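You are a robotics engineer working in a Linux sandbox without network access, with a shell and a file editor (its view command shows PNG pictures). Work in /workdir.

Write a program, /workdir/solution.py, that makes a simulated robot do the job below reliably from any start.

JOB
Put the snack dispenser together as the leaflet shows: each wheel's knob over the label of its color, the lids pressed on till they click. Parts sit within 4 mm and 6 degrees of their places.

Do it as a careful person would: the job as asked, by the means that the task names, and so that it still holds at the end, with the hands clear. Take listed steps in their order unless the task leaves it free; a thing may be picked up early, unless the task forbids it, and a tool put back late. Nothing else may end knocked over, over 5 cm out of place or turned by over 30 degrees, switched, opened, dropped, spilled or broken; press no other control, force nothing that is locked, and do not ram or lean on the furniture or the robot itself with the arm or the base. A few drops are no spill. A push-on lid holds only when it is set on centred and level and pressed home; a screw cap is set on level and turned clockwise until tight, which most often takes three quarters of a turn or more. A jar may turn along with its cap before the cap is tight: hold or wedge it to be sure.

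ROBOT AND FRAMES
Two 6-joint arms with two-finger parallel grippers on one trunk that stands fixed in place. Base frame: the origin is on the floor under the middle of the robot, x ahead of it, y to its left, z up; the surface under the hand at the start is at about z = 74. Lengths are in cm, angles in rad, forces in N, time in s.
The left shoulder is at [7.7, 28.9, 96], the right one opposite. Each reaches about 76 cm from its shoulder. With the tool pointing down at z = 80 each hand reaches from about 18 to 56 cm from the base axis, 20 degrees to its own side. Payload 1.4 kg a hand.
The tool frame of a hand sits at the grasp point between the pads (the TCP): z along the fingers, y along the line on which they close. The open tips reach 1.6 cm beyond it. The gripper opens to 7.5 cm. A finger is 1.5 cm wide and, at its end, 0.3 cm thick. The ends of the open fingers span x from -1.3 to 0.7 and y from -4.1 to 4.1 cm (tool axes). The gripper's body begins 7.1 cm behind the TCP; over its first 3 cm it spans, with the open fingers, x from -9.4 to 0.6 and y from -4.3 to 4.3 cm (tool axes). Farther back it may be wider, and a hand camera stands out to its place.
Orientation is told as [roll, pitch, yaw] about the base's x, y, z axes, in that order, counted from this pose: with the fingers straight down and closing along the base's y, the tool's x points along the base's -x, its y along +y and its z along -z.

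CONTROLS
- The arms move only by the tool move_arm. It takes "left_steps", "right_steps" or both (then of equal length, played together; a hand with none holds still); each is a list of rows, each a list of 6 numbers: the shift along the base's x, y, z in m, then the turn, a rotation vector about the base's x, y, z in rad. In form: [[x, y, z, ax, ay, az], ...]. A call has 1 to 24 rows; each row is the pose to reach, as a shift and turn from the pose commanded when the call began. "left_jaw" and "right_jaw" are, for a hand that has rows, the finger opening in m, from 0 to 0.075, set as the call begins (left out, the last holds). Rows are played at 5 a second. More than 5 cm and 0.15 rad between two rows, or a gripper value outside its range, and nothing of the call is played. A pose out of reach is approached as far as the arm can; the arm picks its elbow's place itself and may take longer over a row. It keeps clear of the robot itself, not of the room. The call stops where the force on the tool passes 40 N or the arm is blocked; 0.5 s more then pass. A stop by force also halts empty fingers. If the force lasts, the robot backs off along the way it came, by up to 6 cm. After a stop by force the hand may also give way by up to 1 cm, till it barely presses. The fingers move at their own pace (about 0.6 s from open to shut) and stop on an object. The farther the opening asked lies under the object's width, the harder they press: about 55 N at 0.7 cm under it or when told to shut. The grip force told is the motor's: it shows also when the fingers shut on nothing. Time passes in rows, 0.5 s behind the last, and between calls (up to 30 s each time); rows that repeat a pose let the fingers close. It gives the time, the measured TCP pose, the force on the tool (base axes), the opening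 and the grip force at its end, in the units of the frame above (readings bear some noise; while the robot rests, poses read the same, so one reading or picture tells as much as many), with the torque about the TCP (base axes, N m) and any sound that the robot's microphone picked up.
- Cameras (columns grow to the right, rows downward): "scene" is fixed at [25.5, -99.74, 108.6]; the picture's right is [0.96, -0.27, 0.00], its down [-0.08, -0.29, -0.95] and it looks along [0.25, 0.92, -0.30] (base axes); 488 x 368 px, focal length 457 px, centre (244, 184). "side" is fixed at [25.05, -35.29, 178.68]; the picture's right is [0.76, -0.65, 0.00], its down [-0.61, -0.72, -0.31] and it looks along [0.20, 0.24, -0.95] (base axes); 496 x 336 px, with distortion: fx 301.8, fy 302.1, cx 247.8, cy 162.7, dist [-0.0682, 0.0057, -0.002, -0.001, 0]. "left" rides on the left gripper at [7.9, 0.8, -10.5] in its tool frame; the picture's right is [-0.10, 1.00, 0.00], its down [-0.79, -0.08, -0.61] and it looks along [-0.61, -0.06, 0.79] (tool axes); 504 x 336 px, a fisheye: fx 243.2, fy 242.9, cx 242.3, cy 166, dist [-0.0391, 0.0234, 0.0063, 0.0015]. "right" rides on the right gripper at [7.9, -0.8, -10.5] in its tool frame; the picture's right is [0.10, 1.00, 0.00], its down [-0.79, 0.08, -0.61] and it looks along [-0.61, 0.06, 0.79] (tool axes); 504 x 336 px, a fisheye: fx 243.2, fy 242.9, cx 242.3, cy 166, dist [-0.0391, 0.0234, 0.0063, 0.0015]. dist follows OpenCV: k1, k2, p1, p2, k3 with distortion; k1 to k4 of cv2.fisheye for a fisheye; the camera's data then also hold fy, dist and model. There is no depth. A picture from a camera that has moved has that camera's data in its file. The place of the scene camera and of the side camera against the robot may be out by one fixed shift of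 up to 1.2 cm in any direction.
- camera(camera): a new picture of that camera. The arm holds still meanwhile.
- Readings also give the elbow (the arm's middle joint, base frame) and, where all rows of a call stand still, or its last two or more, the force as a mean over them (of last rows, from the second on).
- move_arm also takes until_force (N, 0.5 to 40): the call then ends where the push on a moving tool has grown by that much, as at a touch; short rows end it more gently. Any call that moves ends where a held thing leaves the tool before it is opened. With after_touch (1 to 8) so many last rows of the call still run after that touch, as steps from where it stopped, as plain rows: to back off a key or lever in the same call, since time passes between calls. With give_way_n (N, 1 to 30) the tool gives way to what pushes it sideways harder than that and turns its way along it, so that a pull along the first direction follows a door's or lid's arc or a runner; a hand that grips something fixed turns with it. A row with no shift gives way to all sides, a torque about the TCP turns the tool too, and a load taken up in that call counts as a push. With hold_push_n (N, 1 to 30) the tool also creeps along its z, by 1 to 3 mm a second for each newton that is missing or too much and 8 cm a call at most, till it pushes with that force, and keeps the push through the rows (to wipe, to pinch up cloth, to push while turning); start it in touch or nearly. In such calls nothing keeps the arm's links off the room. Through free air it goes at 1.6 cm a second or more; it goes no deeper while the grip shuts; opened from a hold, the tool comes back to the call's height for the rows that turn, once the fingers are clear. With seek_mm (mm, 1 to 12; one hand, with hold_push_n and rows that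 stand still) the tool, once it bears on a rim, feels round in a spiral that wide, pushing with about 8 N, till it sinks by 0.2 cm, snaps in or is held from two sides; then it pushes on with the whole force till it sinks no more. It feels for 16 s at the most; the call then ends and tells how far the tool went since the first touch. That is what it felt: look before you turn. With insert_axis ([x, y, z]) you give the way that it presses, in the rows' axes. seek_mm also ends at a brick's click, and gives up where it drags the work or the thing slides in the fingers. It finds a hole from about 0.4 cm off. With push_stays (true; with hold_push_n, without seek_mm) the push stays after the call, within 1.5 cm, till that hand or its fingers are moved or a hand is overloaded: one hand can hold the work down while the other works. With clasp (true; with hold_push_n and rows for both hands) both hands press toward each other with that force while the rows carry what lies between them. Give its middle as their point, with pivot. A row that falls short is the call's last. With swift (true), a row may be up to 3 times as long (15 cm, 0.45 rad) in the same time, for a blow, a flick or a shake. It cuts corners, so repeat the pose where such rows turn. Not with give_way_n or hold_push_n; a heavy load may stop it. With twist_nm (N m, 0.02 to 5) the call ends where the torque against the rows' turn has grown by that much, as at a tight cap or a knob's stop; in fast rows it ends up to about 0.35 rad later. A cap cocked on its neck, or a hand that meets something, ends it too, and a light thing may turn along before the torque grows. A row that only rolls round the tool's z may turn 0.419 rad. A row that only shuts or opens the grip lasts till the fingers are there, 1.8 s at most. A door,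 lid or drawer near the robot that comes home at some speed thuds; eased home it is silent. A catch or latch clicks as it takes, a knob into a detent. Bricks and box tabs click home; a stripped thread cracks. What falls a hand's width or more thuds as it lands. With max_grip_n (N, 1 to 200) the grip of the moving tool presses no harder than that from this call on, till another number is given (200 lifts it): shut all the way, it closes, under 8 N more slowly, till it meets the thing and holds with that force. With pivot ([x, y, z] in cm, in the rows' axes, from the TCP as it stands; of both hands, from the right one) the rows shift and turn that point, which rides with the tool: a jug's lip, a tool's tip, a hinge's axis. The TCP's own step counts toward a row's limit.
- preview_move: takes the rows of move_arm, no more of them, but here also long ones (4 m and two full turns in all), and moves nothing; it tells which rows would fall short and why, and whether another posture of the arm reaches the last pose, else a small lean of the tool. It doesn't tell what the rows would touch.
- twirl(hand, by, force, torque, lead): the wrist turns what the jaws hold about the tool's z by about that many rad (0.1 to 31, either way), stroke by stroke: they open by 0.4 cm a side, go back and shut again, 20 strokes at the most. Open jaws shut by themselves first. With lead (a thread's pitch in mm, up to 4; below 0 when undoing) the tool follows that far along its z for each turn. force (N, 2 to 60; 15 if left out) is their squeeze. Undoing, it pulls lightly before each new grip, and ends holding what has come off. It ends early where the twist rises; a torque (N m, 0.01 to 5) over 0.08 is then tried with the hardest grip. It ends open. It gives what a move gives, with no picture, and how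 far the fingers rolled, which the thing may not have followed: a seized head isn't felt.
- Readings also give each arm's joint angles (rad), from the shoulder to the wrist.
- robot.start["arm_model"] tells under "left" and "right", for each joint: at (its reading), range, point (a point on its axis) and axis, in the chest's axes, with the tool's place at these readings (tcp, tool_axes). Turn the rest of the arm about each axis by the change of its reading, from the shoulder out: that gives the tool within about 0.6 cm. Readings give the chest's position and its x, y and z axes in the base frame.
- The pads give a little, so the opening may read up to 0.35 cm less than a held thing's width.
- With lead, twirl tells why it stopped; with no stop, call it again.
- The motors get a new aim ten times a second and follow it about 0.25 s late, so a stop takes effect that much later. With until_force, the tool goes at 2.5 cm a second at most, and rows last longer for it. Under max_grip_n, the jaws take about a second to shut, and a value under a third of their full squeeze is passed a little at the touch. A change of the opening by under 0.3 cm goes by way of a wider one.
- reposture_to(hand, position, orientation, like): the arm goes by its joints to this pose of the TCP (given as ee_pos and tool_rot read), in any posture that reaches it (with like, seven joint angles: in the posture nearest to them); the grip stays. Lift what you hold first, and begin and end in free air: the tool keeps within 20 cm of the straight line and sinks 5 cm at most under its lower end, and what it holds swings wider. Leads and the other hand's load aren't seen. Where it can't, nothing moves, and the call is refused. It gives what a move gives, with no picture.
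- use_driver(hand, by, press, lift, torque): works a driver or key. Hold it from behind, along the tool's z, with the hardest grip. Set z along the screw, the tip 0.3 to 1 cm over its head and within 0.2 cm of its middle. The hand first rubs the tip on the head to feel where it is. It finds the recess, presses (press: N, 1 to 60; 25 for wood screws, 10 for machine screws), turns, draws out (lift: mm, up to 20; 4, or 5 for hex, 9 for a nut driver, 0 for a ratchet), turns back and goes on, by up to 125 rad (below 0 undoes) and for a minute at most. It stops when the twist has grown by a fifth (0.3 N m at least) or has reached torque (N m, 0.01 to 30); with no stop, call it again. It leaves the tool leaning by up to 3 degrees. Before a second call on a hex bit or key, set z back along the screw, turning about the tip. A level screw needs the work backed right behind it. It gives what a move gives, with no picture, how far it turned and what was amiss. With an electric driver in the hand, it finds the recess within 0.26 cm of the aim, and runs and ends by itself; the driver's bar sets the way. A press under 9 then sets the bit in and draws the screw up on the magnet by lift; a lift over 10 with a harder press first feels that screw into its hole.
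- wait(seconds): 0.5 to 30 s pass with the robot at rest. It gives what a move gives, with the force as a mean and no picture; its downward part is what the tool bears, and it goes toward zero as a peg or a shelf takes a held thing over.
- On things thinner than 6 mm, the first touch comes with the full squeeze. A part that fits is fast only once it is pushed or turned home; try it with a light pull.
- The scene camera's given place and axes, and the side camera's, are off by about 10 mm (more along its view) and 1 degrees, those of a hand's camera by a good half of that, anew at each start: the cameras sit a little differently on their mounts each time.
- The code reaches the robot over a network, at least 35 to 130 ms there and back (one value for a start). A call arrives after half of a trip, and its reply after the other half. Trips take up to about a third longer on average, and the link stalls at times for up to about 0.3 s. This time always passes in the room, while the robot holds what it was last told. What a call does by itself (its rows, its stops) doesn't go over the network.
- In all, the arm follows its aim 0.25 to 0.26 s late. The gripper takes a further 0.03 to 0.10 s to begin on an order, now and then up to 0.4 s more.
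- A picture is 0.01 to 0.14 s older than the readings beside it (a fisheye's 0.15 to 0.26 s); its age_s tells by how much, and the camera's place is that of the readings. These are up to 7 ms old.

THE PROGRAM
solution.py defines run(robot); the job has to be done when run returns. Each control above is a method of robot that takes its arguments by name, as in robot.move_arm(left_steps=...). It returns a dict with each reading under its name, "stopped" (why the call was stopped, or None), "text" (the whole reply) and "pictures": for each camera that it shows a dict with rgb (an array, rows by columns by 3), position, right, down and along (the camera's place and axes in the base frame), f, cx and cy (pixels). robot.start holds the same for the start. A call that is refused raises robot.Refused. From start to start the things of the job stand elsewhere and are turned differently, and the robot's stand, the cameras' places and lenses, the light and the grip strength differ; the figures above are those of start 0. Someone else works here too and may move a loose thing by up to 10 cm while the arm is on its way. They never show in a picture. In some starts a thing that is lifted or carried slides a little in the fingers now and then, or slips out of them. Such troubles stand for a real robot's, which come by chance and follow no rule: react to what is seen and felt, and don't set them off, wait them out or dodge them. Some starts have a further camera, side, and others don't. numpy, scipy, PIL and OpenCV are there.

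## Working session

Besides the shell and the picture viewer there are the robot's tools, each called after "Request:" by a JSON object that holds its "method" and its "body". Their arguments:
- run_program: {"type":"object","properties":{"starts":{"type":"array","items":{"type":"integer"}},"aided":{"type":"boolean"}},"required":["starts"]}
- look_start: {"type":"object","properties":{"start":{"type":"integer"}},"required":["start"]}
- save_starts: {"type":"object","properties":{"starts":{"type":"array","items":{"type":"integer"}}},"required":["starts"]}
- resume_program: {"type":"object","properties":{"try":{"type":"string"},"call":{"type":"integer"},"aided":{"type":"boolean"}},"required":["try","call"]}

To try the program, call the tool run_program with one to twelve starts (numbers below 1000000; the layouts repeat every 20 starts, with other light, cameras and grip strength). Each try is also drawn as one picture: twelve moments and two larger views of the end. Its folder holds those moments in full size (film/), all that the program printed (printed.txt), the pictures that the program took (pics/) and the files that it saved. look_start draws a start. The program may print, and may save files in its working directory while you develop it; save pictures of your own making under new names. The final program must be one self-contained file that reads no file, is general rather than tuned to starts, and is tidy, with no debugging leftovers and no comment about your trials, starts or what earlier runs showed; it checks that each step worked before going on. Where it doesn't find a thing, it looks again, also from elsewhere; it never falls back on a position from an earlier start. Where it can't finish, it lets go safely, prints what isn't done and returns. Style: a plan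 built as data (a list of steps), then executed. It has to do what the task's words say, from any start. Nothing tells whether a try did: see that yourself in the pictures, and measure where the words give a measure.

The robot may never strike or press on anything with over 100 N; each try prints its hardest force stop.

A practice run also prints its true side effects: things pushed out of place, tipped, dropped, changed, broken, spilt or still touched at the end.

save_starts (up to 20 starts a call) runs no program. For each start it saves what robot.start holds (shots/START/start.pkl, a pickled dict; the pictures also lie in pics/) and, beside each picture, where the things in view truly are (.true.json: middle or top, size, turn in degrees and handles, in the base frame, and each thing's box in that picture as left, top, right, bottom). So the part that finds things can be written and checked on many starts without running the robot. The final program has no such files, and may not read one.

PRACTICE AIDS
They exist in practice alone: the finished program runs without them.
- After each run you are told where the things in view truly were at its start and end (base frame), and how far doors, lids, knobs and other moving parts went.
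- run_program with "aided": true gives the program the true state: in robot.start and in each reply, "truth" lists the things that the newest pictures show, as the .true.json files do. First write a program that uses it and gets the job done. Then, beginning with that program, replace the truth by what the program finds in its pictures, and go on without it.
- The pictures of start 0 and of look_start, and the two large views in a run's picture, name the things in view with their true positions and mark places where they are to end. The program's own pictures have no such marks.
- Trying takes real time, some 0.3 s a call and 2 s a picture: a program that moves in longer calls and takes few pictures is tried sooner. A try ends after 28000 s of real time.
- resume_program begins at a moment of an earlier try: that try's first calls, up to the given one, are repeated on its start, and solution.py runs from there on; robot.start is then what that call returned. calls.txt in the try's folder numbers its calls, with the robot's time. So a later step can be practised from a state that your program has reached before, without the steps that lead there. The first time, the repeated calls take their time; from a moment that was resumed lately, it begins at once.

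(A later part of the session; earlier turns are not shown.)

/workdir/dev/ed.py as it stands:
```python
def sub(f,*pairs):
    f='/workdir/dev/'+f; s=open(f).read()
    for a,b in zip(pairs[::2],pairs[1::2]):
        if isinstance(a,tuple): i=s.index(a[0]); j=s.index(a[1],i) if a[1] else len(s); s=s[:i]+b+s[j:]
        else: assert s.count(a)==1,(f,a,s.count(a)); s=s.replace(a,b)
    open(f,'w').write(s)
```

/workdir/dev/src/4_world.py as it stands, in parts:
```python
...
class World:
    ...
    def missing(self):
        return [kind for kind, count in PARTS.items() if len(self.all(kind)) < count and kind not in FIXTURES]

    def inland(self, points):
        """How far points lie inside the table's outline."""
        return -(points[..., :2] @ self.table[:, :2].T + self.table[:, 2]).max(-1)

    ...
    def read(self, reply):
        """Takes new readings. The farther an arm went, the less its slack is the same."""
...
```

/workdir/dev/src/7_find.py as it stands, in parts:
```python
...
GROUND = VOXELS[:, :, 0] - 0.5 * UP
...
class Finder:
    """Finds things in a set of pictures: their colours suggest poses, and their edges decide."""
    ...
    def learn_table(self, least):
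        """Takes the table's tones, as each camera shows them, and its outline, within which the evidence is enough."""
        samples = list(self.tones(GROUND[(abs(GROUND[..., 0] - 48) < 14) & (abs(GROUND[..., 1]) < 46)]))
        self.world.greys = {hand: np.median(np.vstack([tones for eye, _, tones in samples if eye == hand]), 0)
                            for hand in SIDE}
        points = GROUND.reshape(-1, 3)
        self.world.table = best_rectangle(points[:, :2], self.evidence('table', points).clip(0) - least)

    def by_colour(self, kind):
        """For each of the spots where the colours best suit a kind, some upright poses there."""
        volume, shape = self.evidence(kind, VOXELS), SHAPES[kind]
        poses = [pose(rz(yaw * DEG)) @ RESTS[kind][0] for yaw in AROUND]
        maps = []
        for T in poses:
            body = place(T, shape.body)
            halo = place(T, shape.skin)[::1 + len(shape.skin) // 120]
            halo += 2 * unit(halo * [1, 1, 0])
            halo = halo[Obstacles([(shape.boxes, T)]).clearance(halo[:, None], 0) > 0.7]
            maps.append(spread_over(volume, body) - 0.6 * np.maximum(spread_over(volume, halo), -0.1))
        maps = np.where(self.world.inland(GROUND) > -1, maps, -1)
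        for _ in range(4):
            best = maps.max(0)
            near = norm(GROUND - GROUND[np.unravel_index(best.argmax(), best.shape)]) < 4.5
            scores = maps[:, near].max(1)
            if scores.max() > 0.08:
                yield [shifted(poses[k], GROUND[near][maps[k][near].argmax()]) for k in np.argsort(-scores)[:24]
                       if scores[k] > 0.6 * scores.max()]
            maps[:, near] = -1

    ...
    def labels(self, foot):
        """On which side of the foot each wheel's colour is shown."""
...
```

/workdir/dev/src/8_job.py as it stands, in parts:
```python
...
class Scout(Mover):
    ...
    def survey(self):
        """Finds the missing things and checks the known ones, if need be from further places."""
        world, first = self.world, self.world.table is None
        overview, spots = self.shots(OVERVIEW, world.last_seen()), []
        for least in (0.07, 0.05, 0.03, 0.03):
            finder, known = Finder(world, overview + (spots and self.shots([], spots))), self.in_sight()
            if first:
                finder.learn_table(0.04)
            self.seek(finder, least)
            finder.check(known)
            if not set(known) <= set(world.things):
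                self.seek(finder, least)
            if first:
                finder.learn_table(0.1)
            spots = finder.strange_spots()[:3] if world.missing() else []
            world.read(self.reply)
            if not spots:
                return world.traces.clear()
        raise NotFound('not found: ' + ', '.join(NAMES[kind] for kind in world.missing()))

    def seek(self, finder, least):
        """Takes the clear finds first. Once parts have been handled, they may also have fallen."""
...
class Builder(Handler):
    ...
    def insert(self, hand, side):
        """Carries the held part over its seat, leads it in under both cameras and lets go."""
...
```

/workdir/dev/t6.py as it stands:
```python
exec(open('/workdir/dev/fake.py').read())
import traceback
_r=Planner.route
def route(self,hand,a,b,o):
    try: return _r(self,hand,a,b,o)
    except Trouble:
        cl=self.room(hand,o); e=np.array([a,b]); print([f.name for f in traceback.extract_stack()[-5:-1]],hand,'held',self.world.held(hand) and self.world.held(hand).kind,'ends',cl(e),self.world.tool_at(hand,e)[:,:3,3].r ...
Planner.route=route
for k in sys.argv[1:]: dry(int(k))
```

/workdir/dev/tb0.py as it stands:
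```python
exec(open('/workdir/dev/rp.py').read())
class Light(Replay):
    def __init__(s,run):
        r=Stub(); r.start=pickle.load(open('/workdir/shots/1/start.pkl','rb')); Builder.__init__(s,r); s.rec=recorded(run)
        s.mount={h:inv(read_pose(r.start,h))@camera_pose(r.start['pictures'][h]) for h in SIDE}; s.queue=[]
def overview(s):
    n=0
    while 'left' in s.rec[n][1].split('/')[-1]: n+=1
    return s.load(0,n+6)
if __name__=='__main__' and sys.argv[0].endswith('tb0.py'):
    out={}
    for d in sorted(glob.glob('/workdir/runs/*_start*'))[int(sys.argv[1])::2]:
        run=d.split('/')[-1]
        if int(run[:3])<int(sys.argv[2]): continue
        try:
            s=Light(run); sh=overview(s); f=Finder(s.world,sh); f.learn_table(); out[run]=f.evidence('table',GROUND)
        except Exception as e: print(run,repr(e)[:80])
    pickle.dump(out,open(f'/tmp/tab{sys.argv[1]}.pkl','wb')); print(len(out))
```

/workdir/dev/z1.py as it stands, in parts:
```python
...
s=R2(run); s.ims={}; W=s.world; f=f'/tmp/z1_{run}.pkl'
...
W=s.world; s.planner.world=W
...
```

```bash
cd /workdir/dev; export OMP_NUM_THREADS=1 OPENBLAS_NUM_THREADS=1; cat > /tmp/e4.py <<'EOF'
import sys; sys.path.insert(0,'/workdir/dev')
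from ed import sub
sub('src/7_find.py','self.world.inland(GROUND) > -1, maps','self.world.inland(GROUND) > 1, maps')
sub('src/8_job.py',
'''            if first:
                finder.learn_table(0.04)
            self.seek(finder, least)
''',
'''            if first:
                finder.learn_table(0.04)
                self.seek(finder, least)
                finder.learn_table(0.1)
            self.seek(finder, least)
''',
'''            if first:
                finder.learn_table(0.1)
            spots''',
'''            spots''')
EOF
python3 /tmp/e4.py; grep -n "def survey" -A24 src/8_job.py; cat > tb8.py <<'EOF'
exec(open('/workdir/dev/tb0.py').read())
runs=[d.split('/')[-1] for d in sorted(glob.glob('/workdir/runs/*_start*'))]
runs=[r for r in runs if r[:3] in sys.argv[2].split(',')][int(sys.argv[1])::2]
for run in runs:
    t0=time.time(); s=Light(run); W=s.world; f=Finder(W,overview(s)); f.learn_table(.04); s.seek(f,0.07); n=len(W.things); f.learn_table(.1); s.seek(f,.07)
    print(run,n,len(W.things),W.missing(),s.labels['orange'],(-W.table[2,2]).round(1),f'{time.time()-t0:.0f}s',flush=True)
EOF
(timeout 570 python3 tb8.py 0 031,032,039,042,029,024 > /tmp/o1 & timeout 570 python3 tb8.py 1 031,032,039,042,029,024 > /tmp/o2; wait); sort /tmp/o1 /tmp/o2
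```

```text
132:    def survey(self):
133-        """Finds the missing things and checks the known ones, if need be from further places."""
134-        world, first = self.world, self.world.table is None
135-        overview, spots = self.shots(OVERVIEW, world.last_seen()), []
136-        for least in (0.07, 0.05, 0.03, 0.03):
137-            finder, known = Finder(world, overview + (spots and self.shots([], spots))), self.in_sight()
138-            if first:
139-                finder.learn_table(0.04)
140-                self.seek(finder, least)
141-                finder.learn_table(0.1)
142-            self.seek(finder, least)
143-            finder.check(known)
144-            if not set(known) <= set(world.things):
145-                self.seek(finder, least)
146-            spots = finder.strange_spots()[:3] if world.missing() else []
147-            world.read(self.reply)
148-            if not spots:
149-                return world.traces.clear()
150-        raise NotFound('not found: ' + ', '.join(NAMES[kind] for kind in world.missing()))
151-
152-    def seek(self, finder, least):
153-        """Takes the clear finds first. Once parts have been handled, they may also have fallen."""
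154-        def find_all(guesses, least):
155-            for kind, count in PARTS.items():
156-                while len(self.world.all(kind)) < count and self.find(finder, kind, guesses(kind), least):
024_start200 14 14 [] -1 -26.4 36s
024_start201 14 14 [] -1 -28.3 40s
024_start202 14 14 [] -1 -23.3 43s
024_start203 14 14 [] -1 -17.8 43s
024_start204 14 14 [] -1 -19.2 46s
024_start206 14 14 [] -1 -32.1 49s
024_start207 14 14 [] -1 -23.1 50s
024_start208 13 14 [] -1 -27.7 59s
029_start216 14 14 [] -1 -22.6 61s
029_start217 14 14 [] -1 -22.9 42s
029_start218 14 14 [] -1 -28.0 44s
029_start219 14 14 [] -1 -22.5 42s
029_start220 14 14 [] -1 -26.6 35s
029_start221 14 14 [] -1 -28.3 34s
031_start222 14 14 [] -1 -23.0 36s
031_start223 14 14 [] -1 -17.6 40s
031_start224 14 14 [] -1 -18.9 41s
031_start225 14 14 [] -1 -22.4 42s
031_start226 14 14 [] -1 -32.7 35s
031_start227 14 14 [] -1 -22.5 31s
032_start228 14 14 [] -1 -27.5 34s
032_start229 14 14 [] -1 -27.5 36s
032_start230 14 14 [] -1 -22.5 37s
032_start231 14 14 [] -1 -22.2 32s
032_start232 14 14 [] -1 -24.0 38s
032_start233 14 14 [] -1 -22.4 34s
039_start235 14 14 [] -1 -21.3 41s
```

```bash
cd /workdir/dev; cat src/1_geom.py; sed -n 1,60p src/2_shapes.py; sed -n 215,289p src/2_shapes.py; cat lint.py
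```

```text
"""Assembles the snack dispenser.

The hand cameras fit edge models of the parts. A Kalman filter keeps the parts'
poses together with each arm's errors. Lengths are in cm, angles in rad.
"""
from collections import Counter, namedtuple
from copy import deepcopy
from functools import cached_property, lru_cache, partial
from itertools import chain, combinations, product
from operator import attrgetter, itemgetter

import cv2
import numpy as np
from scipy.linalg import block_diag
from scipy.spatial import ConvexHull
from scipy.spatial.transform import Rotation

TABLE = 74.0
SIDE = {'left': 1.0, 'right': -1.0}
OTHER = {'left': 'right', 'right': 'left'}
DEG = np.pi / 180
UP = np.array([0.0, 0.0, 1.0])


class Trouble(Exception):
    """A step did not work out."""
    tries = 1


class NotFound(Trouble):
    """A long search was in vain. That counts as several tries."""
    tries = 3


# ------------------------------------------------------------------ geometry

def rot(vector):
    return cv2.Rodrigues(np.asarray(vector, float))[0]


def rx(angle):
    return rot([angle, 0, 0])


def ry(angle):
    return rot([0, angle, 0])


def rz(angle):
    return rot([0, 0, angle])


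def pose(R=None, p=(0, 0, 0)):
    T = np.eye(4)
    if R is not None:
        T[:3, :3] = R
    T[:3, 3] = p
    return T


def inv(T):
    return pose(T[:3, :3].T, -T[:3, :3].T @ T[:3, 3])


def place(T, points):
    """Points moved by a pose, or by each of a stack of poses."""
    return np.asarray(points, float) @ np.swapaxes(T[..., :3, :3], -1, -2) + T[..., None, :3, 3]


def shifted(T, shift):
    out = T.copy()
    out[..., :3, 3] += shift
    return out


def twist(T, step):
    """T shifted by step[:3] and turned about its own origin by step[3:]."""
    return pose(rot(step[3:]) @ T[:3, :3], T[:3, 3] + step[:3])


def twisted(poses, steps):
    """The same for stacks of poses and twists."""
    out = shifted(poses, steps[:, :3])
    out[:, :3, :3] = Rotation.from_rotvec(steps[:, 3:]).as_matrix() @ poses[:, :3, :3]
    return out


def gap(A, B):
    """The twist that takes B to A."""
    return np.r_[A[:3, 3] - B[:3, 3], Rotation.from_matrix(A[:3, :3] @ B[:3, :3].T).as_rotvec()]


def lever(arm):
    """Carries a twist over to a point that lies `arm` away."""
    A = np.eye(6)
    A[:3, 3:] = np.cross(arm, np.eye(3))
    return A


def unit(v):
    return v / (np.linalg.norm(v, axis=-1, keepdims=True) + 1e-12)


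def norm(v):
    return np.linalg.norm(v, axis=-1)


def yaw_of(T):
    return np.arctan2(T[1, 0], T[0, 0])


# ---------------------------------------------------------------- kinematics

DOWN = np.diag([-1.0, 1.0, -1.0])
FLANGE = np.array([[0.0, 0, 1], [0, 1, 0], [-1, 0, 0]])
UPPER, FORE, KINK = 26.4, np.hypot(24.5, 6), np.arctan2(24.5, 6)
WRIST, HAND = 7.4, np.array([16.63, 0, -4.4])
JOINT_LOW = np.array([-2.5, -1.53, -KINK, -1.535, -1.535, -2.059])
JOINT_HIGH = np.array([2.5, 2.05, 1.48, 1.535, 1.535, 2.059])


def shoulder(hand):
    return np.array([6.0, 30.0 * SIDE[hand], 96.0])


def skeleton(hand, q):
    """Elbow and both wrist joints for: base yaw, shoulder, elbow, wrist pitch, wrist yaw, roll."""
    angles = np.cumsum(q[..., 1:4], -1) + [0, KINK, np.pi / 2]
    out = 2 + np.cumsum([UPPER, FORE, WRIST] * np.sin(angles), -1)
    up = np.cumsum([UPPER, FORE, WRIST] * np.cos(angles), -1)
    return shoulder(hand) + np.stack([out * np.cos(q[..., :1]), out * np.sin(q[..., :1]), up], -1)


def forward(hand, q):
    """Tool pose for joint angles, or for rows of them."""
    arm = Rotation.from_euler('ZY', np.stack([q[..., 0], q[..., 1:4].sum(-1)], -1))
    R = (arm * Rotation.from_euler('ZX', q[..., 4:])).as_matrix()
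    T = np.zeros(q.shape[:-1] + (4, 4))
    T[..., :3, :3], T[..., :3, 3], T[..., 3, 3] = R @ FLANGE, skeleton(hand, q)[..., 2, :] + R @ HAND, 1
    return T


def sag_torques(q):
    """What gravity puts on shoulder, elbow and wrist pitch, in N m."""
    wrist = 0.6 * np.cos(q[..., 1:4].sum(-1))
    elbow = 4.9 * np.cos(q[..., 1] + q[..., 2] - 0.24) + wrist
    return np.stack([8.4 * np.sin(q[..., 1]) + elbow, elbow, wrist], -1)


def inverse(hand, T):
    """Joint angles for a pose or a stack of poses; the elbow is straight where out of reach."""
    R = T[..., :3, :3] @ FLANGE.T
    w = T[..., :3, 3] - R @ HAND - shoulder(hand)
    yaw = np.arctan2(w[..., 1], w[..., 0])
    c, s = np.cos(yaw)[..., None], np.sin(yaw)[..., None]
    out, across = c * R[..., 0, :] + s * R[..., 1, :], c * R[..., 1, :] - s * R[..., 0, :]
    pitch = np.arctan2(-R[..., 2, 0], out[..., 0])
    r = np.hypot(w[..., 0], w[..., 1]) - 2 - WRIST * np.cos(pitch)
    h = w[..., 2] + WRIST * np.sin(pitch)
    bend = np.arccos(np.clip((r * r + h * h - UPPER ** 2 - FORE ** 2) / (2 * UPPER * FORE), -1, 1))
    lean = np.arctan2(r, h) - np.arctan2(FORE * np.sin(bend), UPPER + FORE * np.cos(bend))
    return np.stack([yaw, lean, bend - KINK, pitch - lean - bend + KINK,
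                     np.arcsin(np.clip(across[..., 0], -1, 1)),
                     np.arctan2(-across[..., 2], across[..., 1])], -1)


def tool_pose(point, heading, tilt, roll=0.0):
    """Fingers down, leant by `tilt` so that they point toward `heading`."""
    return pose(rz(heading) @ ry(-tilt) @ DOWN @ rz(roll), point)


def read_pose(reply, hand):
    R = Rotation.from_euler('xyz', reply[hand + '_tool_rot']).as_matrix()
    return pose(R @ DOWN, reply[hand + '_ee_pos'])


# -------------------------------------------------------------------- shapes

class Shape:
    """Edges to look for, convex solids that hide edges, and boxes to keep clear of.

    An edge's `lit` points to the side of it that is usually the brighter one.
    """
    SPACING = 0.35

    def __init__(self):
        self.frame = np.eye(4)
        self.rows, self.solids = [], []

    def line(self, a, b, lit=(0, 0, 0), radius=0.0):
        a, b = place(self.frame, [a, b])
        length = norm(b - a)
        n = max(1, int((length - 0.3) / self.SPACING))
        for t in 0.5 + (np.arange(n) - (n - 1) / 2) / n * max(length - 0.3, 0) / length:
            self.rows.append(np.r_[a + t * (b - a), (b - a) / length, self.frame[:3, :3] @ lit, radius])

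    def arc(self, centre, r, lit=0, start=0.0, sweep=2 * np.pi):
        n = int(max(12 * sweep / (2 * np.pi), r * sweep / self.SPACING))
        R = self.frame[:3, :3]
        for angle in start + (np.arange(n) + 0.5) / n * sweep:
            u = np.array([np.cos(angle), np.sin(angle), 0])
            self.rows.append(np.r_[place(self.frame, [centre + r * u])[0], R @ np.cross(UP, u), R @ u * lit, 0])

    def rect(self, centre, hx, hy, lit=0, r=0.0):
        for k, (a, b) in enumerate([(hx, hy), (hy, hx)] * 2):
            R = rz(k * np.pi / 2)
            self.line(centre + R @ [a, r - b, 0], centre + R @ [a, b - r, 0], R[:, 0] * lit)
            if r:
                self.arc(centre + R @ [a - r, b - r, 0], r, lit, k * np.pi / 2, np.pi / 2)

    def posts(self, hx, hy, low, high):
        for x, y in product((-hx, hx), (-hy, hy)):
            self.line((x, y, low), (x, y, high))

    def rod(self, x, r, low, high):
        for side in (-r, r):
            self.line((x, 0, low), (x, 0, high), radius=side)
        self.hull([(x + r * np.cos(a), r * np.sin(a), z) for a in np.arange(8) * np.pi / 4 for z in (low, high)])

    def hull(self, points):
        planes = ConvexHull(place(self.frame, points)).equations
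        self.solids.append(planes[np.unique(planes.round(4), axis=0, return_index=True)[1]])

    def block(self, xs, ys, zs):
        self.hull(list(product(xs, ys, zs)))

    def slab(self, hx, hy, r, height):
        self.hull([(i * (hx - a), j * (hy - b), z) for i, j in product((-1, 1), repeat=2)
                   for a, b in ((0, 0.8 * r), (0.8 * r, 0)) for z in (0, height)])

    def finish(self, *boxes):
        """Each box is given by its lowest and highest x, y and z."""
        rows = np.array(self.rows)
        self.points, self.ways, self.lit, self.radius = rows[:, :3], rows[:, 3:6], rows[:, 6:9], rows[:, 9]
        s.block((0, 2.1), both(0.08), (-1.19, 2.93))
        s.line((2.1, 0, -1.19), (2.1, 0, 2.93))
        for z in (-1.19, 2.93):
            s.line((0.7, 0, z), (2.1, 0, z))
    return s.finish([both(1.9), (-1.2, 2.9), both(1.6)], [both(1.2), (-3.7, -2.4), both(1.2)],
                    [both(0.4), (-2.4, 3.8), both(0.4)])


SHAPES = {'foot': foot_shape(), 'bridge': bridge_shape(), 'block': block_shape(), 'leg': leg_shape(),
          'chute': chute_shape(), 'canister': canister_shape(), 'lid': lid_shape(),
          'orange': wheel_shape(4), 'green': wheel_shape(6), 'leaflet': leaflet_shape()}

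PARTS = {'foot': 1, 'leaflet': 1, 'block': 1, 'leg': 2, 'bridge': 1, 'chute': 2, 'orange': 1, 'green': 1,
         'canister': 2, 'lid': 2}
FIXTURES = ('leaflet', 'block')
NAMES = {kind: kind + ' wheel' * (kind in ('orange', 'green')) for kind in PARTS}

# How each kind can rest on the table: first as it should stand, then as it may lie after a fall.
RESTS = {kind: [pose()] for kind in SHAPES}
RESTS['orange'], RESTS['green'] = [pose(p=1.58 * UP)], [pose(p=1.88 * UP)]
RESTS['leg'] += [pose(ry(90 * DEG), (-4.7, 0, 0.98))]
RESTS['chute'] += [pose(ry(90 * DEG), (-5, 0, 2.8)), pose(ry(90 * DEG) @ rz(90 * DEG), (-5, 0, 2.6))]
RESTS['canister'] += [pose(ry(90 * DEG), (-6, 0, 4.22)), pose(ry(90 * DEG) @ rz(90 * DEG), (-6, 0, 2.92))]

# Each surface's lightness, warmth and greenness against the table's, from least to most.
BLACK, WOOD = [(-9, -0.6), both(0.3), both(0.15)], [(-1.2, 0.4), (0.35, 0.9), both(0.2)]
TINTS = {'table': [(-0.9, 0.6), both(0.04), both(0.05)], 'foot': BLACK, 'lid': BLACK, 'bridge': WOOD, 'block': WOOD,
         'orange': [both(9), (0.95, 9), both(9)], 'green': [both(9), both(9), (0.35, 9)],
         'canister': [(-0.9, 0.1), (-0.5, -0.06), (-0.05, 0.12)], 'chute': [(-0.8, 0.6), (0.035, 0.2), both(0.06)],
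         'leg': [(-1.2, 0.6), (0.025, 0.3), both(0.06)], 'leaflet': [(0.2, 9), both(0.2), both(0.06)]}

FINGER_INNER = [(-0.47, 0.02, 1.5), (-1.75, 0.01, 0), (-3.27, 0.11, -1.7), (-4.9, 0.24, -3.4)]
FINGER_OUTER = [(0.64, 0.25, 1.4), (0.64, 0.51, 0), (0.64, 0.74, -1.3), (0.65, 1.31, -2.7), (0.65, 1.86, -4)]


@lru_cache(64)
def finger_outline(width):
    s = Shape()
    for k in (-1, 1):
        s.frame = pose(np.diag([1, k, 1]), (0, k * width / 2, 0))
        for outline, lit in ((FINGER_INNER, -1), (FINGER_OUTER, 1)):
            for a, b in zip(outline, outline[1:]):
                s.line(a, b, (0, lit, 0))
        for y in (0.1, 0.2):
            s.line((0.51, y - 0.05, 1.6), (0.51, y + 0.05, 1.6), (0, 0, 1))
    return s.finish()


@lru_cache(64)
def hand_solid(width):
    """What the hand hides from a camera."""
    s = Shape()
    s.line((0, 0, 0), UP)
    for k in (-1, 1):
        s.frame = pose(np.diag([1, k, 1]), (0, k * width / 2, 0))
        s.hull([(0.8, -0.15, 1.8), (-0.6, -0.15, 1.8), (0.8, 0.45, 1.8), (-0.6, 0.45, 1.8), (0.9, -0.15, -7),
                (0.9, 3.2, -7), (-8, -0.15, -7), (-8, 3.2, -7), (0.9, 2.8, -5)])
    s.frame = np.eye(4)
    s.block((-9.5, 1.5), both(6), (-14, -6.3))
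    return s.finish()


@lru_cache(64)
def hand_balls(width):
    """Balls (x, y, z, radius) that fill the hand."""
    balls = []
    for z, back, thick in ((1.45, -0.7, 0.3), (0.8, -1.2, 0.4), (0, -1.9, 0.52), (-1, -2.9, 0.8),
                           (-2, -4, 1.2), (-3.4, -5.8, 1.8), (-5.4, -9.2, 2.8)):
        r = thick / 2
        for x in np.linspace(back + r, 0.7 - r, 2 + int((0.7 - back) / (1.0 + thick))):
            balls += [(x, k * (width / 2 + r), z, r) for k in (-1, 1)]
    balls += [(x, y, -7.6, 1.6) for x in (-8, -5.6, -3.2, -0.8) for y in np.linspace(-4.2, 4.2, 5)]
    balls += [(-4.4, 0, z, 3.3) for z in (-11, -14, -17)]
    balls += [(-8, 0, -9.5, 2.2), (-8.5, 0, -16.6, 3.2), (1.5, 0, -10, 1.8), (4.8, 0, -10.6, 1.6), (8.3, 0, -11.2, 2.6)]
    return np.array(balls)
import ast,sys,builtins,symtable,re,collections
src=open(sys.argv[1]).read(); tree=ast.parse(src)
top=symtable.symtable(src,'s','exec'); G={s.get_name() for s in top.get_symbols() if s.is_assigned() or s.is_imported() or s.is_namespace()}|set(dir(builtins))
def walk(t):
    for s in t.get_symbols():
        if s.is_referenced() and s.is_global() and s.get_name() not in G: print('undefined',s.get_name(),'in',t.get_name())
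    for c in t.get_children(): walk(c)
walk(top)
names=collections.Counter(n.id for n in ast.walk(tree) if isinstance(n,ast.Name) and isinstance(n.ctx,ast.Load))+collections.Counter(n.attr for n in ast.walk(tree) if isinstance(n,ast.Attribute) and isinstance(n.ctx,ast.Load))
for g in G-set(dir(builtins)):
    if not names[g] and g!='run': print('unused global',g)
meths={n.name for c in ast.walk(tree) if isinstance(c,ast.ClassDef) for n in c.body if isinstance(n,ast.FunctionDef)}
for m in meths:
    if not names[m] and not m.startswith('__'): print('unused method',m)
stored={n.attr for n in ast.walk(tree) if isinstance(n,ast.Attribute) and isinstance(n.ctx,ast.Store)}|{t.id for c in ast.walk(tree) if isinstance(c,ast.ClassDef) for n in c.body if isinstance(n,ast.Assign) for t in n.targets if isinstance(t,ast.Name)}
for n in ast.walk(tree):
    if isinstance(n,ast.Attribute) and isinstance(n.value,ast.Name) and n.value.id in('self','world','planner','finder','builder') and n.attr not in meths|stored: print('no attr',n.value.id,n.attr,n.lineno)
for a in stored:
    if not names[a]: print('unused attr',a)
for f in ast.walk(tree):
    if isinstance(f,ast.FunctionDef):
        used={n.id for n in ast.walk(f) if isinstance(n,ast.Name)}
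        for a in f.args.args:
            if a.arg not in used and a.arg not in('self','memo'): print('unused arg',a.arg,f.name)
L=src.split('\n'); print(len(L),'lines; long:',[(i+1,len(l)) for i,l in enumerate(L) if len(l)>120])
```

```bash
cd /workdir/dev; cat src/[1-9]*.py > ../solution.py; cp ../solution.py /tmp/final_v6.py; python3 lint.py ../solution.py; grep -n -E "open\(|truth|imwrite|pickle|start ?[0-9]|trial" ../solution.py; OMP_NUM_THREADS=1 timeout 200 python3 t6.py 5 17 | cut -c1-200; md5sum ../solution.py
```

```text
2441 lines; long: []
5 ok 20s sim532 e27 legR40 legR20 briL30 chuL40 chuL20 oraL29>T oraL39 greL15>T greR37 canL50 canL50 lidR40 lidR40
17 ok 18s sim496 e23 legR30 legR20 briR10 chuL50 chuL70 oraR39 greR30>T greL44 canL60 canL55p lidR40 lidR40
bdf065d998590422896b8d3a7b64d4f7  ../solution.py
```

Request:
{"method": "run_program", "body": {"starts": [240,241,242,243,244,245]}}

```text
start 240: the program ran to its end; ended at 933 s after 686 calls; force stops 0; side effects: none; picture: runs/043_start240/film.png
truly, at the start (base frame, cm): dispenser foot middle [55.1, -7.0, 75.9], turned -115.0 degrees; bridge board middle [37.0, -12.7, 74.8], turned -99.0 degrees; steel leg middle [47.8, -31.0, 79.6], turned -111.0 degrees; chute middle [62.2, 19.2, 78.4], turned -62.0 degrees; orange paddle wheel middle [33.9, 18.9, 75.6], turned 101.0 degrees; clear canister middle [75.5, 11.2, 79.6], turned 46.0 degrees; steel leg middle [45.3, -37.5, 79.6], turned -111.0 degrees; chute middle [38.7, 30.7, 78.4], turned 86.0 degrees; green paddle wheel middle [32.9, 9.6, 75.9], turned -92.0 degrees; clear canister middle [51.3, 19.4, 79.6], turned 60.0 degrees; canister lid middle [35.1, -36.3, 75.3], turned 77.0 degrees; canister lid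 middle [38.7, -52.8, 75.3], turned -164.0 degrees; packing block middle [46.5, -34.2, 75.3], turned -111.0 degrees; candy chimney middle [37.5, 76.5, 76.0], turned -90.0 degrees
truly, at the end (base frame, cm): dispenser foot middle [44.0, -0.3, 75.9], turned -176.0 degrees; bridge board middle [44.0, -0.3, 84.9], turned -176.0 degrees; steel leg middle [33.2, -1.0, 80.8], turned 24.0 degrees; chute middle [39.3, -0.6, 87.7], turned 4.0 degrees; orange paddle wheel middle [48.6, 0.7, 88.5], turned -177.0 degrees; clear canister middle [39.3, -0.6, 96.5], turned 5.0 degrees; steel leg middle [54.7, 0.4, 80.8], turned -69.0 degrees; chute middle [48.7, 0.0, 87.7], turned 3.0 degrees; green paddle wheel middle [39.3, 0.3, 88.5], turned -176.0 degrees; clear canister middle [48.6, 0.1, 96.5], turned 3.0 degrees; canister lid middle [48.6, 0.1, 102.8], turned -177.0 degrees; canister lid middle [39.3, -0.6, 102.8], turned 5.0 degrees; packing block middle [46.5, -34.1, 75.3], turned -111.0 degrees
The dispenser is assembled.

start 241: the program ran to its end; ended at 1081 s after 768 calls; force stops 0; side effects: none; picture: runs/043_start241/film.png
truly, at the start (base frame, cm): dispenser foot middle [52.0, -14.1, 75.9], turned -86.0 degrees; bridge board middle [34.7, -15.4, 74.8], turned 102.0 degrees; steel leg middle [42.1, -34.4, 79.6], turned -87.0 degrees; chute middle [55.2, 23.6, 78.4], turned 55.0 degrees; orange paddle wheel middle [40.1, 11.4, 75.6], turned -101.0 degrees; clear canister middle [64.6, -9.2, 79.6], turned 82.0 degrees; steel leg middle [42.5, -41.4, 79.6], turned -87.0 degrees; chute middle [50.2, 9.5, 78.4], turned 176.0 degrees; green paddle wheel middle [59.4, 5.1, 75.9], turned 36.0 degrees; clear canister middle [42.2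, 24.6, 79.6], turned 170.0 degrees; canister lid middle [33.0, -40.9, 75.3], turned 71.0 degrees; canister lid middle [52.9, -35.9, 75.3], turned -35.0 degrees; packing block middle [42.3, -37.9, 75.3], turned -87.0 degrees; candy chimney middle [37.5, 76.5, 76.0], turned -90.0 degrees
truly, at the end (base frame, cm): dispenser foot middle [39.6, 0.6, 75.9], turned -75.0 degrees; bridge board middle [39.6, 0.6, 84.9], turned 105.0 degrees; steel leg middle [42.4, -9.8, 80.8], turned -45.0 degrees; chute middle [40.8, -4.0, 87.7], turned 104.0 degrees; orange paddle wheel middle [37.4, 4.9, 88.5], turned -75.0 degrees; clear canister middle [38.3, 5.2, 96.5], turned 105.0 degrees; steel leg middle [36.7, 11.0, 80.8], turned -44.0 degrees; chute middle [38.3, 5.1, 87.7], turned -75.0 degrees; green paddle wheel middle [40.0, -4.1, 88.5], turned -76.0 degrees; clear canister middle [40.8, -4.0, 96.5], turned 105.0 degrees; canister lid middle [38.3, 5.2, 102.8], turned 105.0 degrees; canister lid middle [40.8, -4.0, 102.8], turned 105.0 degrees; packing block middle [42.2, -37.9, 75.3], turned -87.0 degrees; candy chimney middle [37.5, 76.5, 76.0], turned -90.0 degrees
Trouble: a thing is not where it was
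The dispenser is assembled.

start 242: the program ran to its end; ended at 938 s after 700 calls; force stops 0; side effects: none; picture: runs/043_start242/film.png
truly, at the start (base frame, cm): dispenser foot middle [52.8, -9.5, 75.9], turned -150.0 degrees; bridge board middle [29.1, -10.8, 74.8], turned -95.0 degrees; steel leg middle [46.5, -29.6, 79.6], turned -72.0 degrees; chute middle [44.4, 23.6, 78.4], turned 159.0 degrees; orange paddle wheel middle [36.4, 13.3, 75.6], turned -87.0 degrees; clear canister middle [60.3, 9.3, 79.6], turned 145.0 degrees; steel leg middle [48.7, -36.2, 79.6], turned -72.0 degrees; chute middle [71.0, 21.3, 78.4], turned 0.0 degrees; green paddle wheel middle [28.0, 13.9, 75.9], turned 15.0 degrees; clear canister middle [57.4, 32.2, 79.6], turned -104.0 degrees; canister lid middle [29.4, -30.1, 75.3], turned -11.0 degrees; canister lid middle [36.2, -54.6, 75.3], turned 105.0 degrees; packing block middle [47.6, -32.9, 75.3], turned -72.0 degrees
truly, at the end (base frame, cm): dispenser foot middle [42.3, -2.6, 75.9], turned 169.0 degrees; bridge board middle [42.3, -2.6, 84.9], turned -11.0 degrees; steel leg middle [52.9, -4.6, 80.8], turned -37.0 degrees; chute middle [46.9, -3.4, 87.7], turned 169.0 degrees; orange paddle wheel middle [47.1, -2.8, 88.5], turned 169.0 degrees; clear canister middle [46.9, -3.4, 96.5], turned 169.0 degrees; steel leg middle [31.7, -0.6, 80.8], turned 51.0 degrees; chute middle [37.7, -1.7, 87.7], turned 170.0 degrees; green paddle wheel middle [37.8, -1.0, 88.5], turned 170.0 degrees; clear canister middle [37.7, -1.7, 96.5], turned 171.0 degrees; canister lid middle [46.9, -3.4, 102.8], turned -11.0 degrees; canister lid middle [37.7, -1.7, 102.8], turned 171.0 degrees; packing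 block middle [47.6, -32.9, 75.3], turned -72.0 degrees; candy chimney middle [32.5, 81.5, 76.0], turned -90.0 degrees
The dispenser is assembled.

start 243: the program ran to its end; ended at 1015 s after 807 calls; force stops 0; side effects: none; picture: runs/043_start243/film.png
truly, at the start (base frame, cm): dispenser foot middle [53.8, 3.4, 75.9], turned -98.0 degrees; bridge board middle [28.4, -9.5, 74.8], turned -110.0 degrees; steel leg middle [47.9, -19.1, 79.6], turned -62.0 degrees; chute middle [43.1, 36.6, 78.4], turned 174.0 degrees; orange paddle wheel middle [39.5, 45.2, 75.6], turned 132.0 degrees; clear canister middle [51.0, 26.4, 79.6], turned 1.0 degrees; steel leg middle [51.2, -25.3, 79.6], turned -62.0 degrees; chute middle [23.7, 33.5, 78.4], turned 22.0 degrees; green paddle wheel middle [35.2, 19.0, 75.9], turned 176.0 degrees; clear canister middle [61.8, 39.5, 79.6], turned -18.0 degrees; canister lid middle [37.8, -40.8, 75.3], turned 74.0 degrees; canister lid middle [31.8, -29.0, 75.3], turned 176.0 degrees; packing block middle [49.5, -22.2, 75.3], turned -62.0 degrees
truly, at the end (base frame, cm): dispenser foot middle [43.8, 1.4, 75.9], turned -80.0 degrees; bridge board middle [43.8, 1.5, 84.9], turned -80.0 degrees; steel leg middle [41.8, 12.1, 80.8], turned -17.0 degrees; chute middle [44.7, -3.2, 87.7], turned 101.0 degrees; orange paddle wheel middle [42.1, 6.0, 88.5], turned -79.0 degrees; clear canister middle [44.7, -3.2, 96.5], turned -79.0 degrees; steel leg middle [45.7, -9.2, 80.8], turned -46.0 degrees; chute middle [42.9, 6.1, 87.7], turned 101.0 degrees; green paddle wheel middle [44.0, -3.3, 88.5], turned -80.0 degrees; clear canister middle [42.9, 6.1, 96.5], turned -78.0 degrees; canister lid middle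 [42.9, 6.1, 102.8], turned 102.0 degrees; canister lid middle [44.7, -3.2, 102.8], turned 101.0 degrees; packing block middle [49.5, -22.2, 75.3], turned -62.0 degrees; blue tub middle [46.5, -79.0, 76.5], turned -90.0 degrees
Trouble: the canister does not go in
The dispenser is assembled.

start 244: the program ran to its end; ended at 996 s after 734 calls; force stops 0; side effects: none; picture: runs/043_start244/film.png
truly, at the start (base frame, cm): dispenser foot middle [49.5, 5.1, 75.9], turned 180.0 degrees; bridge board middle [26.5, -4.4, 74.8], turned 78.0 degrees; steel leg middle [46.0, -6.4, 79.6], turned -91.0 degrees; chute middle [36.6, 17.6, 78.4], turned -115.0 degrees; orange paddle wheel middle [37.5, 43.6, 75.6], turned 0.0 degrees; clear canister middle [47.0, 23.3, 79.6], turned -46.0 degrees; steel leg middle [45.8, -13.4, 79.6], turned -91.0 degrees; chute middle [25.6, 22.1, 78.4], turned -85.0 degrees; green paddle wheel middle [59.4, 24.5, 75.9], turned 8.0 degrees; clear canister middle [58.7, 55.8, 79.6], turned 4.0 degrees; canister lid middle [40.1, -26.2, 75.3], turned 41.0 degrees; canister lid middle [27.9, -29.3, 75.3], turned -124.0 degrees; packing block middle [45.9, -9.9, 75.3], turned -91.0 degrees
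truly, at the end (base frame, cm): dispenser foot middle [40.6, 4.9, 75.9], turned 179.0 degrees; bridge board middle [40.6, 4.9, 84.9], turned 179.0 degrees; steel leg middle [51.4, 4.7, 80.8], turned -61.0 degrees; chute middle [45.4, 4.8, 87.7], turned -2.0 degrees; orange paddle wheel middle [45.4, 5.9, 88.5], turned 178.0 degrees; clear canister middle [35.9, 5.1, 96.5], turned -1.0 degrees; steel leg middle [29.8, 5.1, 80.8], turned -14.0 degrees; chute middle [35.9, 5.0, 87.7], turned -1.0 degrees; green paddle wheel middle [35.9, 5.7, 88.5], turned 179.0 degrees; clear canister middle [45.4, 4.8, 96.5], turned 178.0 degrees; canister lid middle [45.4, 4.8, 102.8], turned -2.0 degrees; canister lid middle [35.9, 5.1, 102.8], turned -1.0 degrees; blue tub middle [46.5, -69.0, 76.5], turned -90.0 degrees
Trouble: the chute is not where it was
The dispenser is assembled.

start 245: the program ran to its end; ended at 967 s after 732 calls; force stops 0; side effects: none; picture: runs/043_start245/film.png
truly, at the start (base frame, cm): dispenser foot middle [46.0, -1.0, 75.9], turned -87.0 degrees; bridge board middle [32.3, -5.9, 74.8], turned -93.0 degrees; steel leg middle [48.9, -20.6, 79.6], turned -61.0 degrees; chute middle [55.7, 25.6, 78.4], turned 147.0 degrees; orange paddle wheel middle [61.6, 15.1, 75.6], turned 139.0 degrees; clear canister middle [43.8, 29.7, 79.6], turned 112.0 degrees; steel leg middle [52.3, -26.7, 79.6], turned -61.0 degrees; chute middle [34.6, 38.8, 78.4], turned -166.0 degrees; green paddle wheel middle [31.5, 13.4, 75.9], turned 126.0 degrees; clear canister middle [66.9, 32.5, 79.6], turned 11.0 degrees; canister lid middle [35.6, -26.1, 75.3], turned 43.0 degrees; canister lid middle [38.6, -42.7, 75.3], turned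 23.0 degrees; packing block middle [50.6, -23.7, 75.3], turned -61.0 degrees; leaflet middle [73.8, -12.9, 87.3], turned -99.0 degrees
truly, at the end (base frame, cm): dispenser foot middle [46.0, -1.0, 75.9], turned -87.0 degrees; bridge board middle [46.0, -1.1, 84.9], turned -87.0 degrees; steel leg middle [45.5, 9.8, 80.8], turned -27.0 degrees; chute middle [45.8, 3.7, 87.7], turned 93.0 degrees; orange paddle wheel middle [44.9, 3.6, 88.5], turned -87.0 degrees; clear canister middle [46.3, -5.8, 96.5], turned 92.0 degrees; steel leg middle [46.6, -11.8, 80.8], turned -23.0 degrees; chute middle [46.3, -5.8, 87.7], turned 93.0 degrees; green paddle wheel middle [45.5, -5.8, 88.5], turned -88.0 degrees; clear canister middle [45.8, 3.6, 96.5], turned -86.0 degrees; canister lid middle [46.3, -5.8, 102.8], turned 92.0 degrees; canister lid middle [45.8, 3.6, 102.8], turned 93.0 degrees; packing block middle [50.5, -23.7, 75.3], turned -61.0 degrees
Trouble: the green wheel is no longer in the hand
The dispenser is assembled.
```

```bash
cd /workdir/dev; cat meas.py; cat endsheet2.py; python3 meas.py <<'EOF'
240;44.0 -0.3 75.9 -176;44.0 -0.3 84.9 -176;33.2 -1.0 80.8 24;39.3 -0.6 87.7 4;48.6 0.7 88.5 -177;39.3 -0.6 96.5 5;54.7 0.4 80.8 -69;48.7 0.0 87.7 3;39.3 0.3 88.5 -176;48.6 0.1 96.5 3;48.6 0.1 102.8 -177;39.3 -0.6 102.8 5
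241;39.6 0.6 75.9 -75;39.6 0.6 84.9 105;42.4 -9.8 80.8 -45;40.8 -4.0 87.7 104;37.4 4.9 88.5 -75;38.3 5.2 96.5 105;36.7 11.0 80.8 -44;38.3 5.1 87.7 -75;40.0 -4.1 88.5 -76;40.8 -4.0 96.5 105;38.3 5.2 102.8 105;40.8 -4.0 102.8 105
242;42.3 -2.6 75.9 169;42.3 -2.6 84.9 -11;52.9 -4.6 80.8 -37;46.9 -3.4 87.7 169;47.1 -2.8 88.5 169;46.9 -3.4 96.5 169;31.7 -0.6 80.8 51;37.7 -1.7 87.7 170;37.8 -1.0 88.5 170;37.7 -1.7 96.5 171;46.9 -3.4 102.8 -11;37.7 -1.7 102.8 171
243;43.8 1.4 75.9 -80;43.8 1.5 84.9 -80;41.8 12.1 80.8 -17;44.7 -3.2 87.7 101;42.1 6.0 88.5 -79;44.7 -3.2 96.5 -79;45.7 -9.2 80.8 -46;42.9 6.1 87.7 101;44.0 -3.3 88.5 -80;42.9 6.1 96.5 -78;42.9 6.1 102.8 102;44.7 -3.2 102.8 101
244;40.6 4.9 75.9 179;40.6 4.9 84.9 179;51.4 4.7 80.8 -61;45.4 4.8 87.7 -2;45.4 5.9 88.5 178;35.9 5.1 96.5 -1;29.8 5.1 80.8 -14;35.9 5.0 87.7 -1;35.9 5.7 88.5 179;45.4 4.8 96.5 178;45.4 4.8 102.8 -2;35.9 5.1 102.8 -1
245;46.0 -1.0 75.9 -87;46.0 -1.1 84.9 -87;45.5 9.8 80.8 -27;45.8 3.7 87.7 93;44.9 3.6 88.5 -87;46.3 -5.8 96.5 92;46.6 -11.8 80.8 -23;46.3 -5.8 87.7 93;45.5 -5.8 88.5 -88;45.8 3.6 96.5 -86;46.3 -5.8 102.8 92;45.8 3.6 102.8 93
EOF
python3 endsheet2.py <<'EOF'
043_start240 44.0 -0.3 -176
043_start241 39.6 0.6 -75
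043_start242 42.3 -2.6 169
043_start243 43.8 1.4 -80
043_start244 40.6 4.9 179
043_start245 46.0 -1.0 -87
EOF
```

```text
"""stdin: start; foot; bridge; leg; chute; orange; can; leg; chute; green; can; lid; lid   (x y z yaw each)"""
import sys,numpy as np
K=['foot','bridge','leg','chute','orange','can','leg','chute','green','can','lid','lid']
S={'bridge':(0,0,9.0),'leg':(10.8,0,4.9),'chute':(4.7,0,11.8),'orange':(4.7,-.8,12.6),'green':(4.7,-.8,12.6),'can':(4.7,0,20.6),'lid':(4.7,0,26.9)}
for l in sys.stdin:
    p=l.strip().split(';'); v=np.array([[float(x) for x in q.split()] for q in p[1:]]); f=v[0]; a=np.radians(f[3]); R=np.array([[np.cos(a),np.sin(a),0],[-np.sin(a),np.cos(a),0],[0,0,1]])
    worst=(0,''); turn=(0,''); sides={}
    for k,u in zip(K[1:],v[1:]):
        r=R@(u[:3]-f[:3]); s=np.sign(r[0]); sides.setdefault(k,[]).append(int(s)); e=np.linalg.norm(r-np.array(S[k])*[s,1,1])*10
        per=360 if k in('orange','green') else 180; t=0 if k=='leg' else abs((u[3]-f[3]+per/2)%per-per/2); worst=max(worst,(round(e,1),k)); turn=max(turn,(t,k))
    print(p[0],'worst mm',worst,'deg',turn,'orange side',sides['orange'],'green',sides['green'],'pairs',all(sum(sides[k])==0 for k in('leg','chute','can','lid')))
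"""For each try: late pictures in which both knobs and both labels lie in view (by the true end pose of the foot)."""
import sys,glob,cv2,json,numpy as np
tiles=[]
for line in sys.stdin:
    d,x,y,yaw=line.split(); x,y,yaw=float(x),float(y),np.radians(float(yaw))
    d=glob.glob(f'/workdir/runs/{d}')[0]
    R=np.array([[np.cos(yaw),-np.sin(yaw),0],[np.sin(yaw),np.cos(yaw),0],[0,0,1]])
    P=np.array([[s*4.7,-5.5,z] for s in(-1,1) for z in(1.5,14.5)])@R.T+[x,y,74]
    fs=sorted([f for f in glob.glob(d+'/pics/*.png') if not f.split('/')[-1].startswith('000_')],key=lambda f:int(f.split('/')[-1].split('_')[0]))[-75:]
    best=[]
    for f in fs:
        c=json.load(open(f[:-4]+'.json')); c=c.get('camera',c) if 'position' not in c else c
        v=P-np.array(c['position']); u=np.c_[v@c['right'],v@c['down'],v@c['along']]
        th=np.arctan2(np.hypot(u[:,0],u[:,1]),u[:,2]); px=u[:,:2]/np.hypot(u[:,0],u[:,1])[:,None]*th[:,None]*243+[242,166]
        if (px<15).any() or (px>[490,322]).any(): continue
        front=-(v.mean(0)/np.linalg.norm(v.mean(0)))@R[:,1]*-1
        im=cv2.imread(f); h=cv2.cvtColor(im,cv2.COLOR_BGR2HSV)
        sat=[(h[max(0,int(b)-16):int(b)+16,max(0,int(a)-16):int(a)+16,1]>120).mean() for a,b in px]
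        best.append((min(sat)+.3*np.mean(sat)+.2*front,f,px))
    _,f,px=max(best,key=lambda b:b[0])
    im=np.ascontiguousarray((255*(cv2.imread(f)[::-1,::-1]/255.)**.7).astype(np.uint8)); cv2.putText(im,d.split('start')[1]+' '+f.split('/')[-1][:-4],(4,20),0,.7,(0,255,255),2); tiles.append(im)
tiles+=[np.zeros_like(tiles[0])]*(-len(tiles)%3)
cv2.imwrite('/workdir/v/end.png',np.vstack([np.hstack(tiles[i:i+3]) for i in range(0,len(tiles),3)]))
240 worst mm (np.float64(1.4), 'green') deg (np.float64(1.0), 'orange') orange side [-1] green [1] pairs True
241 worst mm (np.float64(2.1), 'orange') deg (np.float64(1.0), 'green') orange side [-1] green [1] pairs True
242 worst mm (np.float64(1.0), 'lid') deg (np.float64(2.0), 'lid') orange side [-1] green [1] pairs True
243 worst mm (np.float64(1.8), 'green') deg (np.float64(2.0), 'lid') orange side [-1] green [1] pairs True
244 worst mm (np.float64(3.0), 'orange') deg (np.float64(1.0), 'orange') orange side [-1] green [1] pairs True
245 worst mm (np.float64(1.2), 'lid') deg (np.float64(1.0), 'lid') orange side [-1] green [1] pairs True
```

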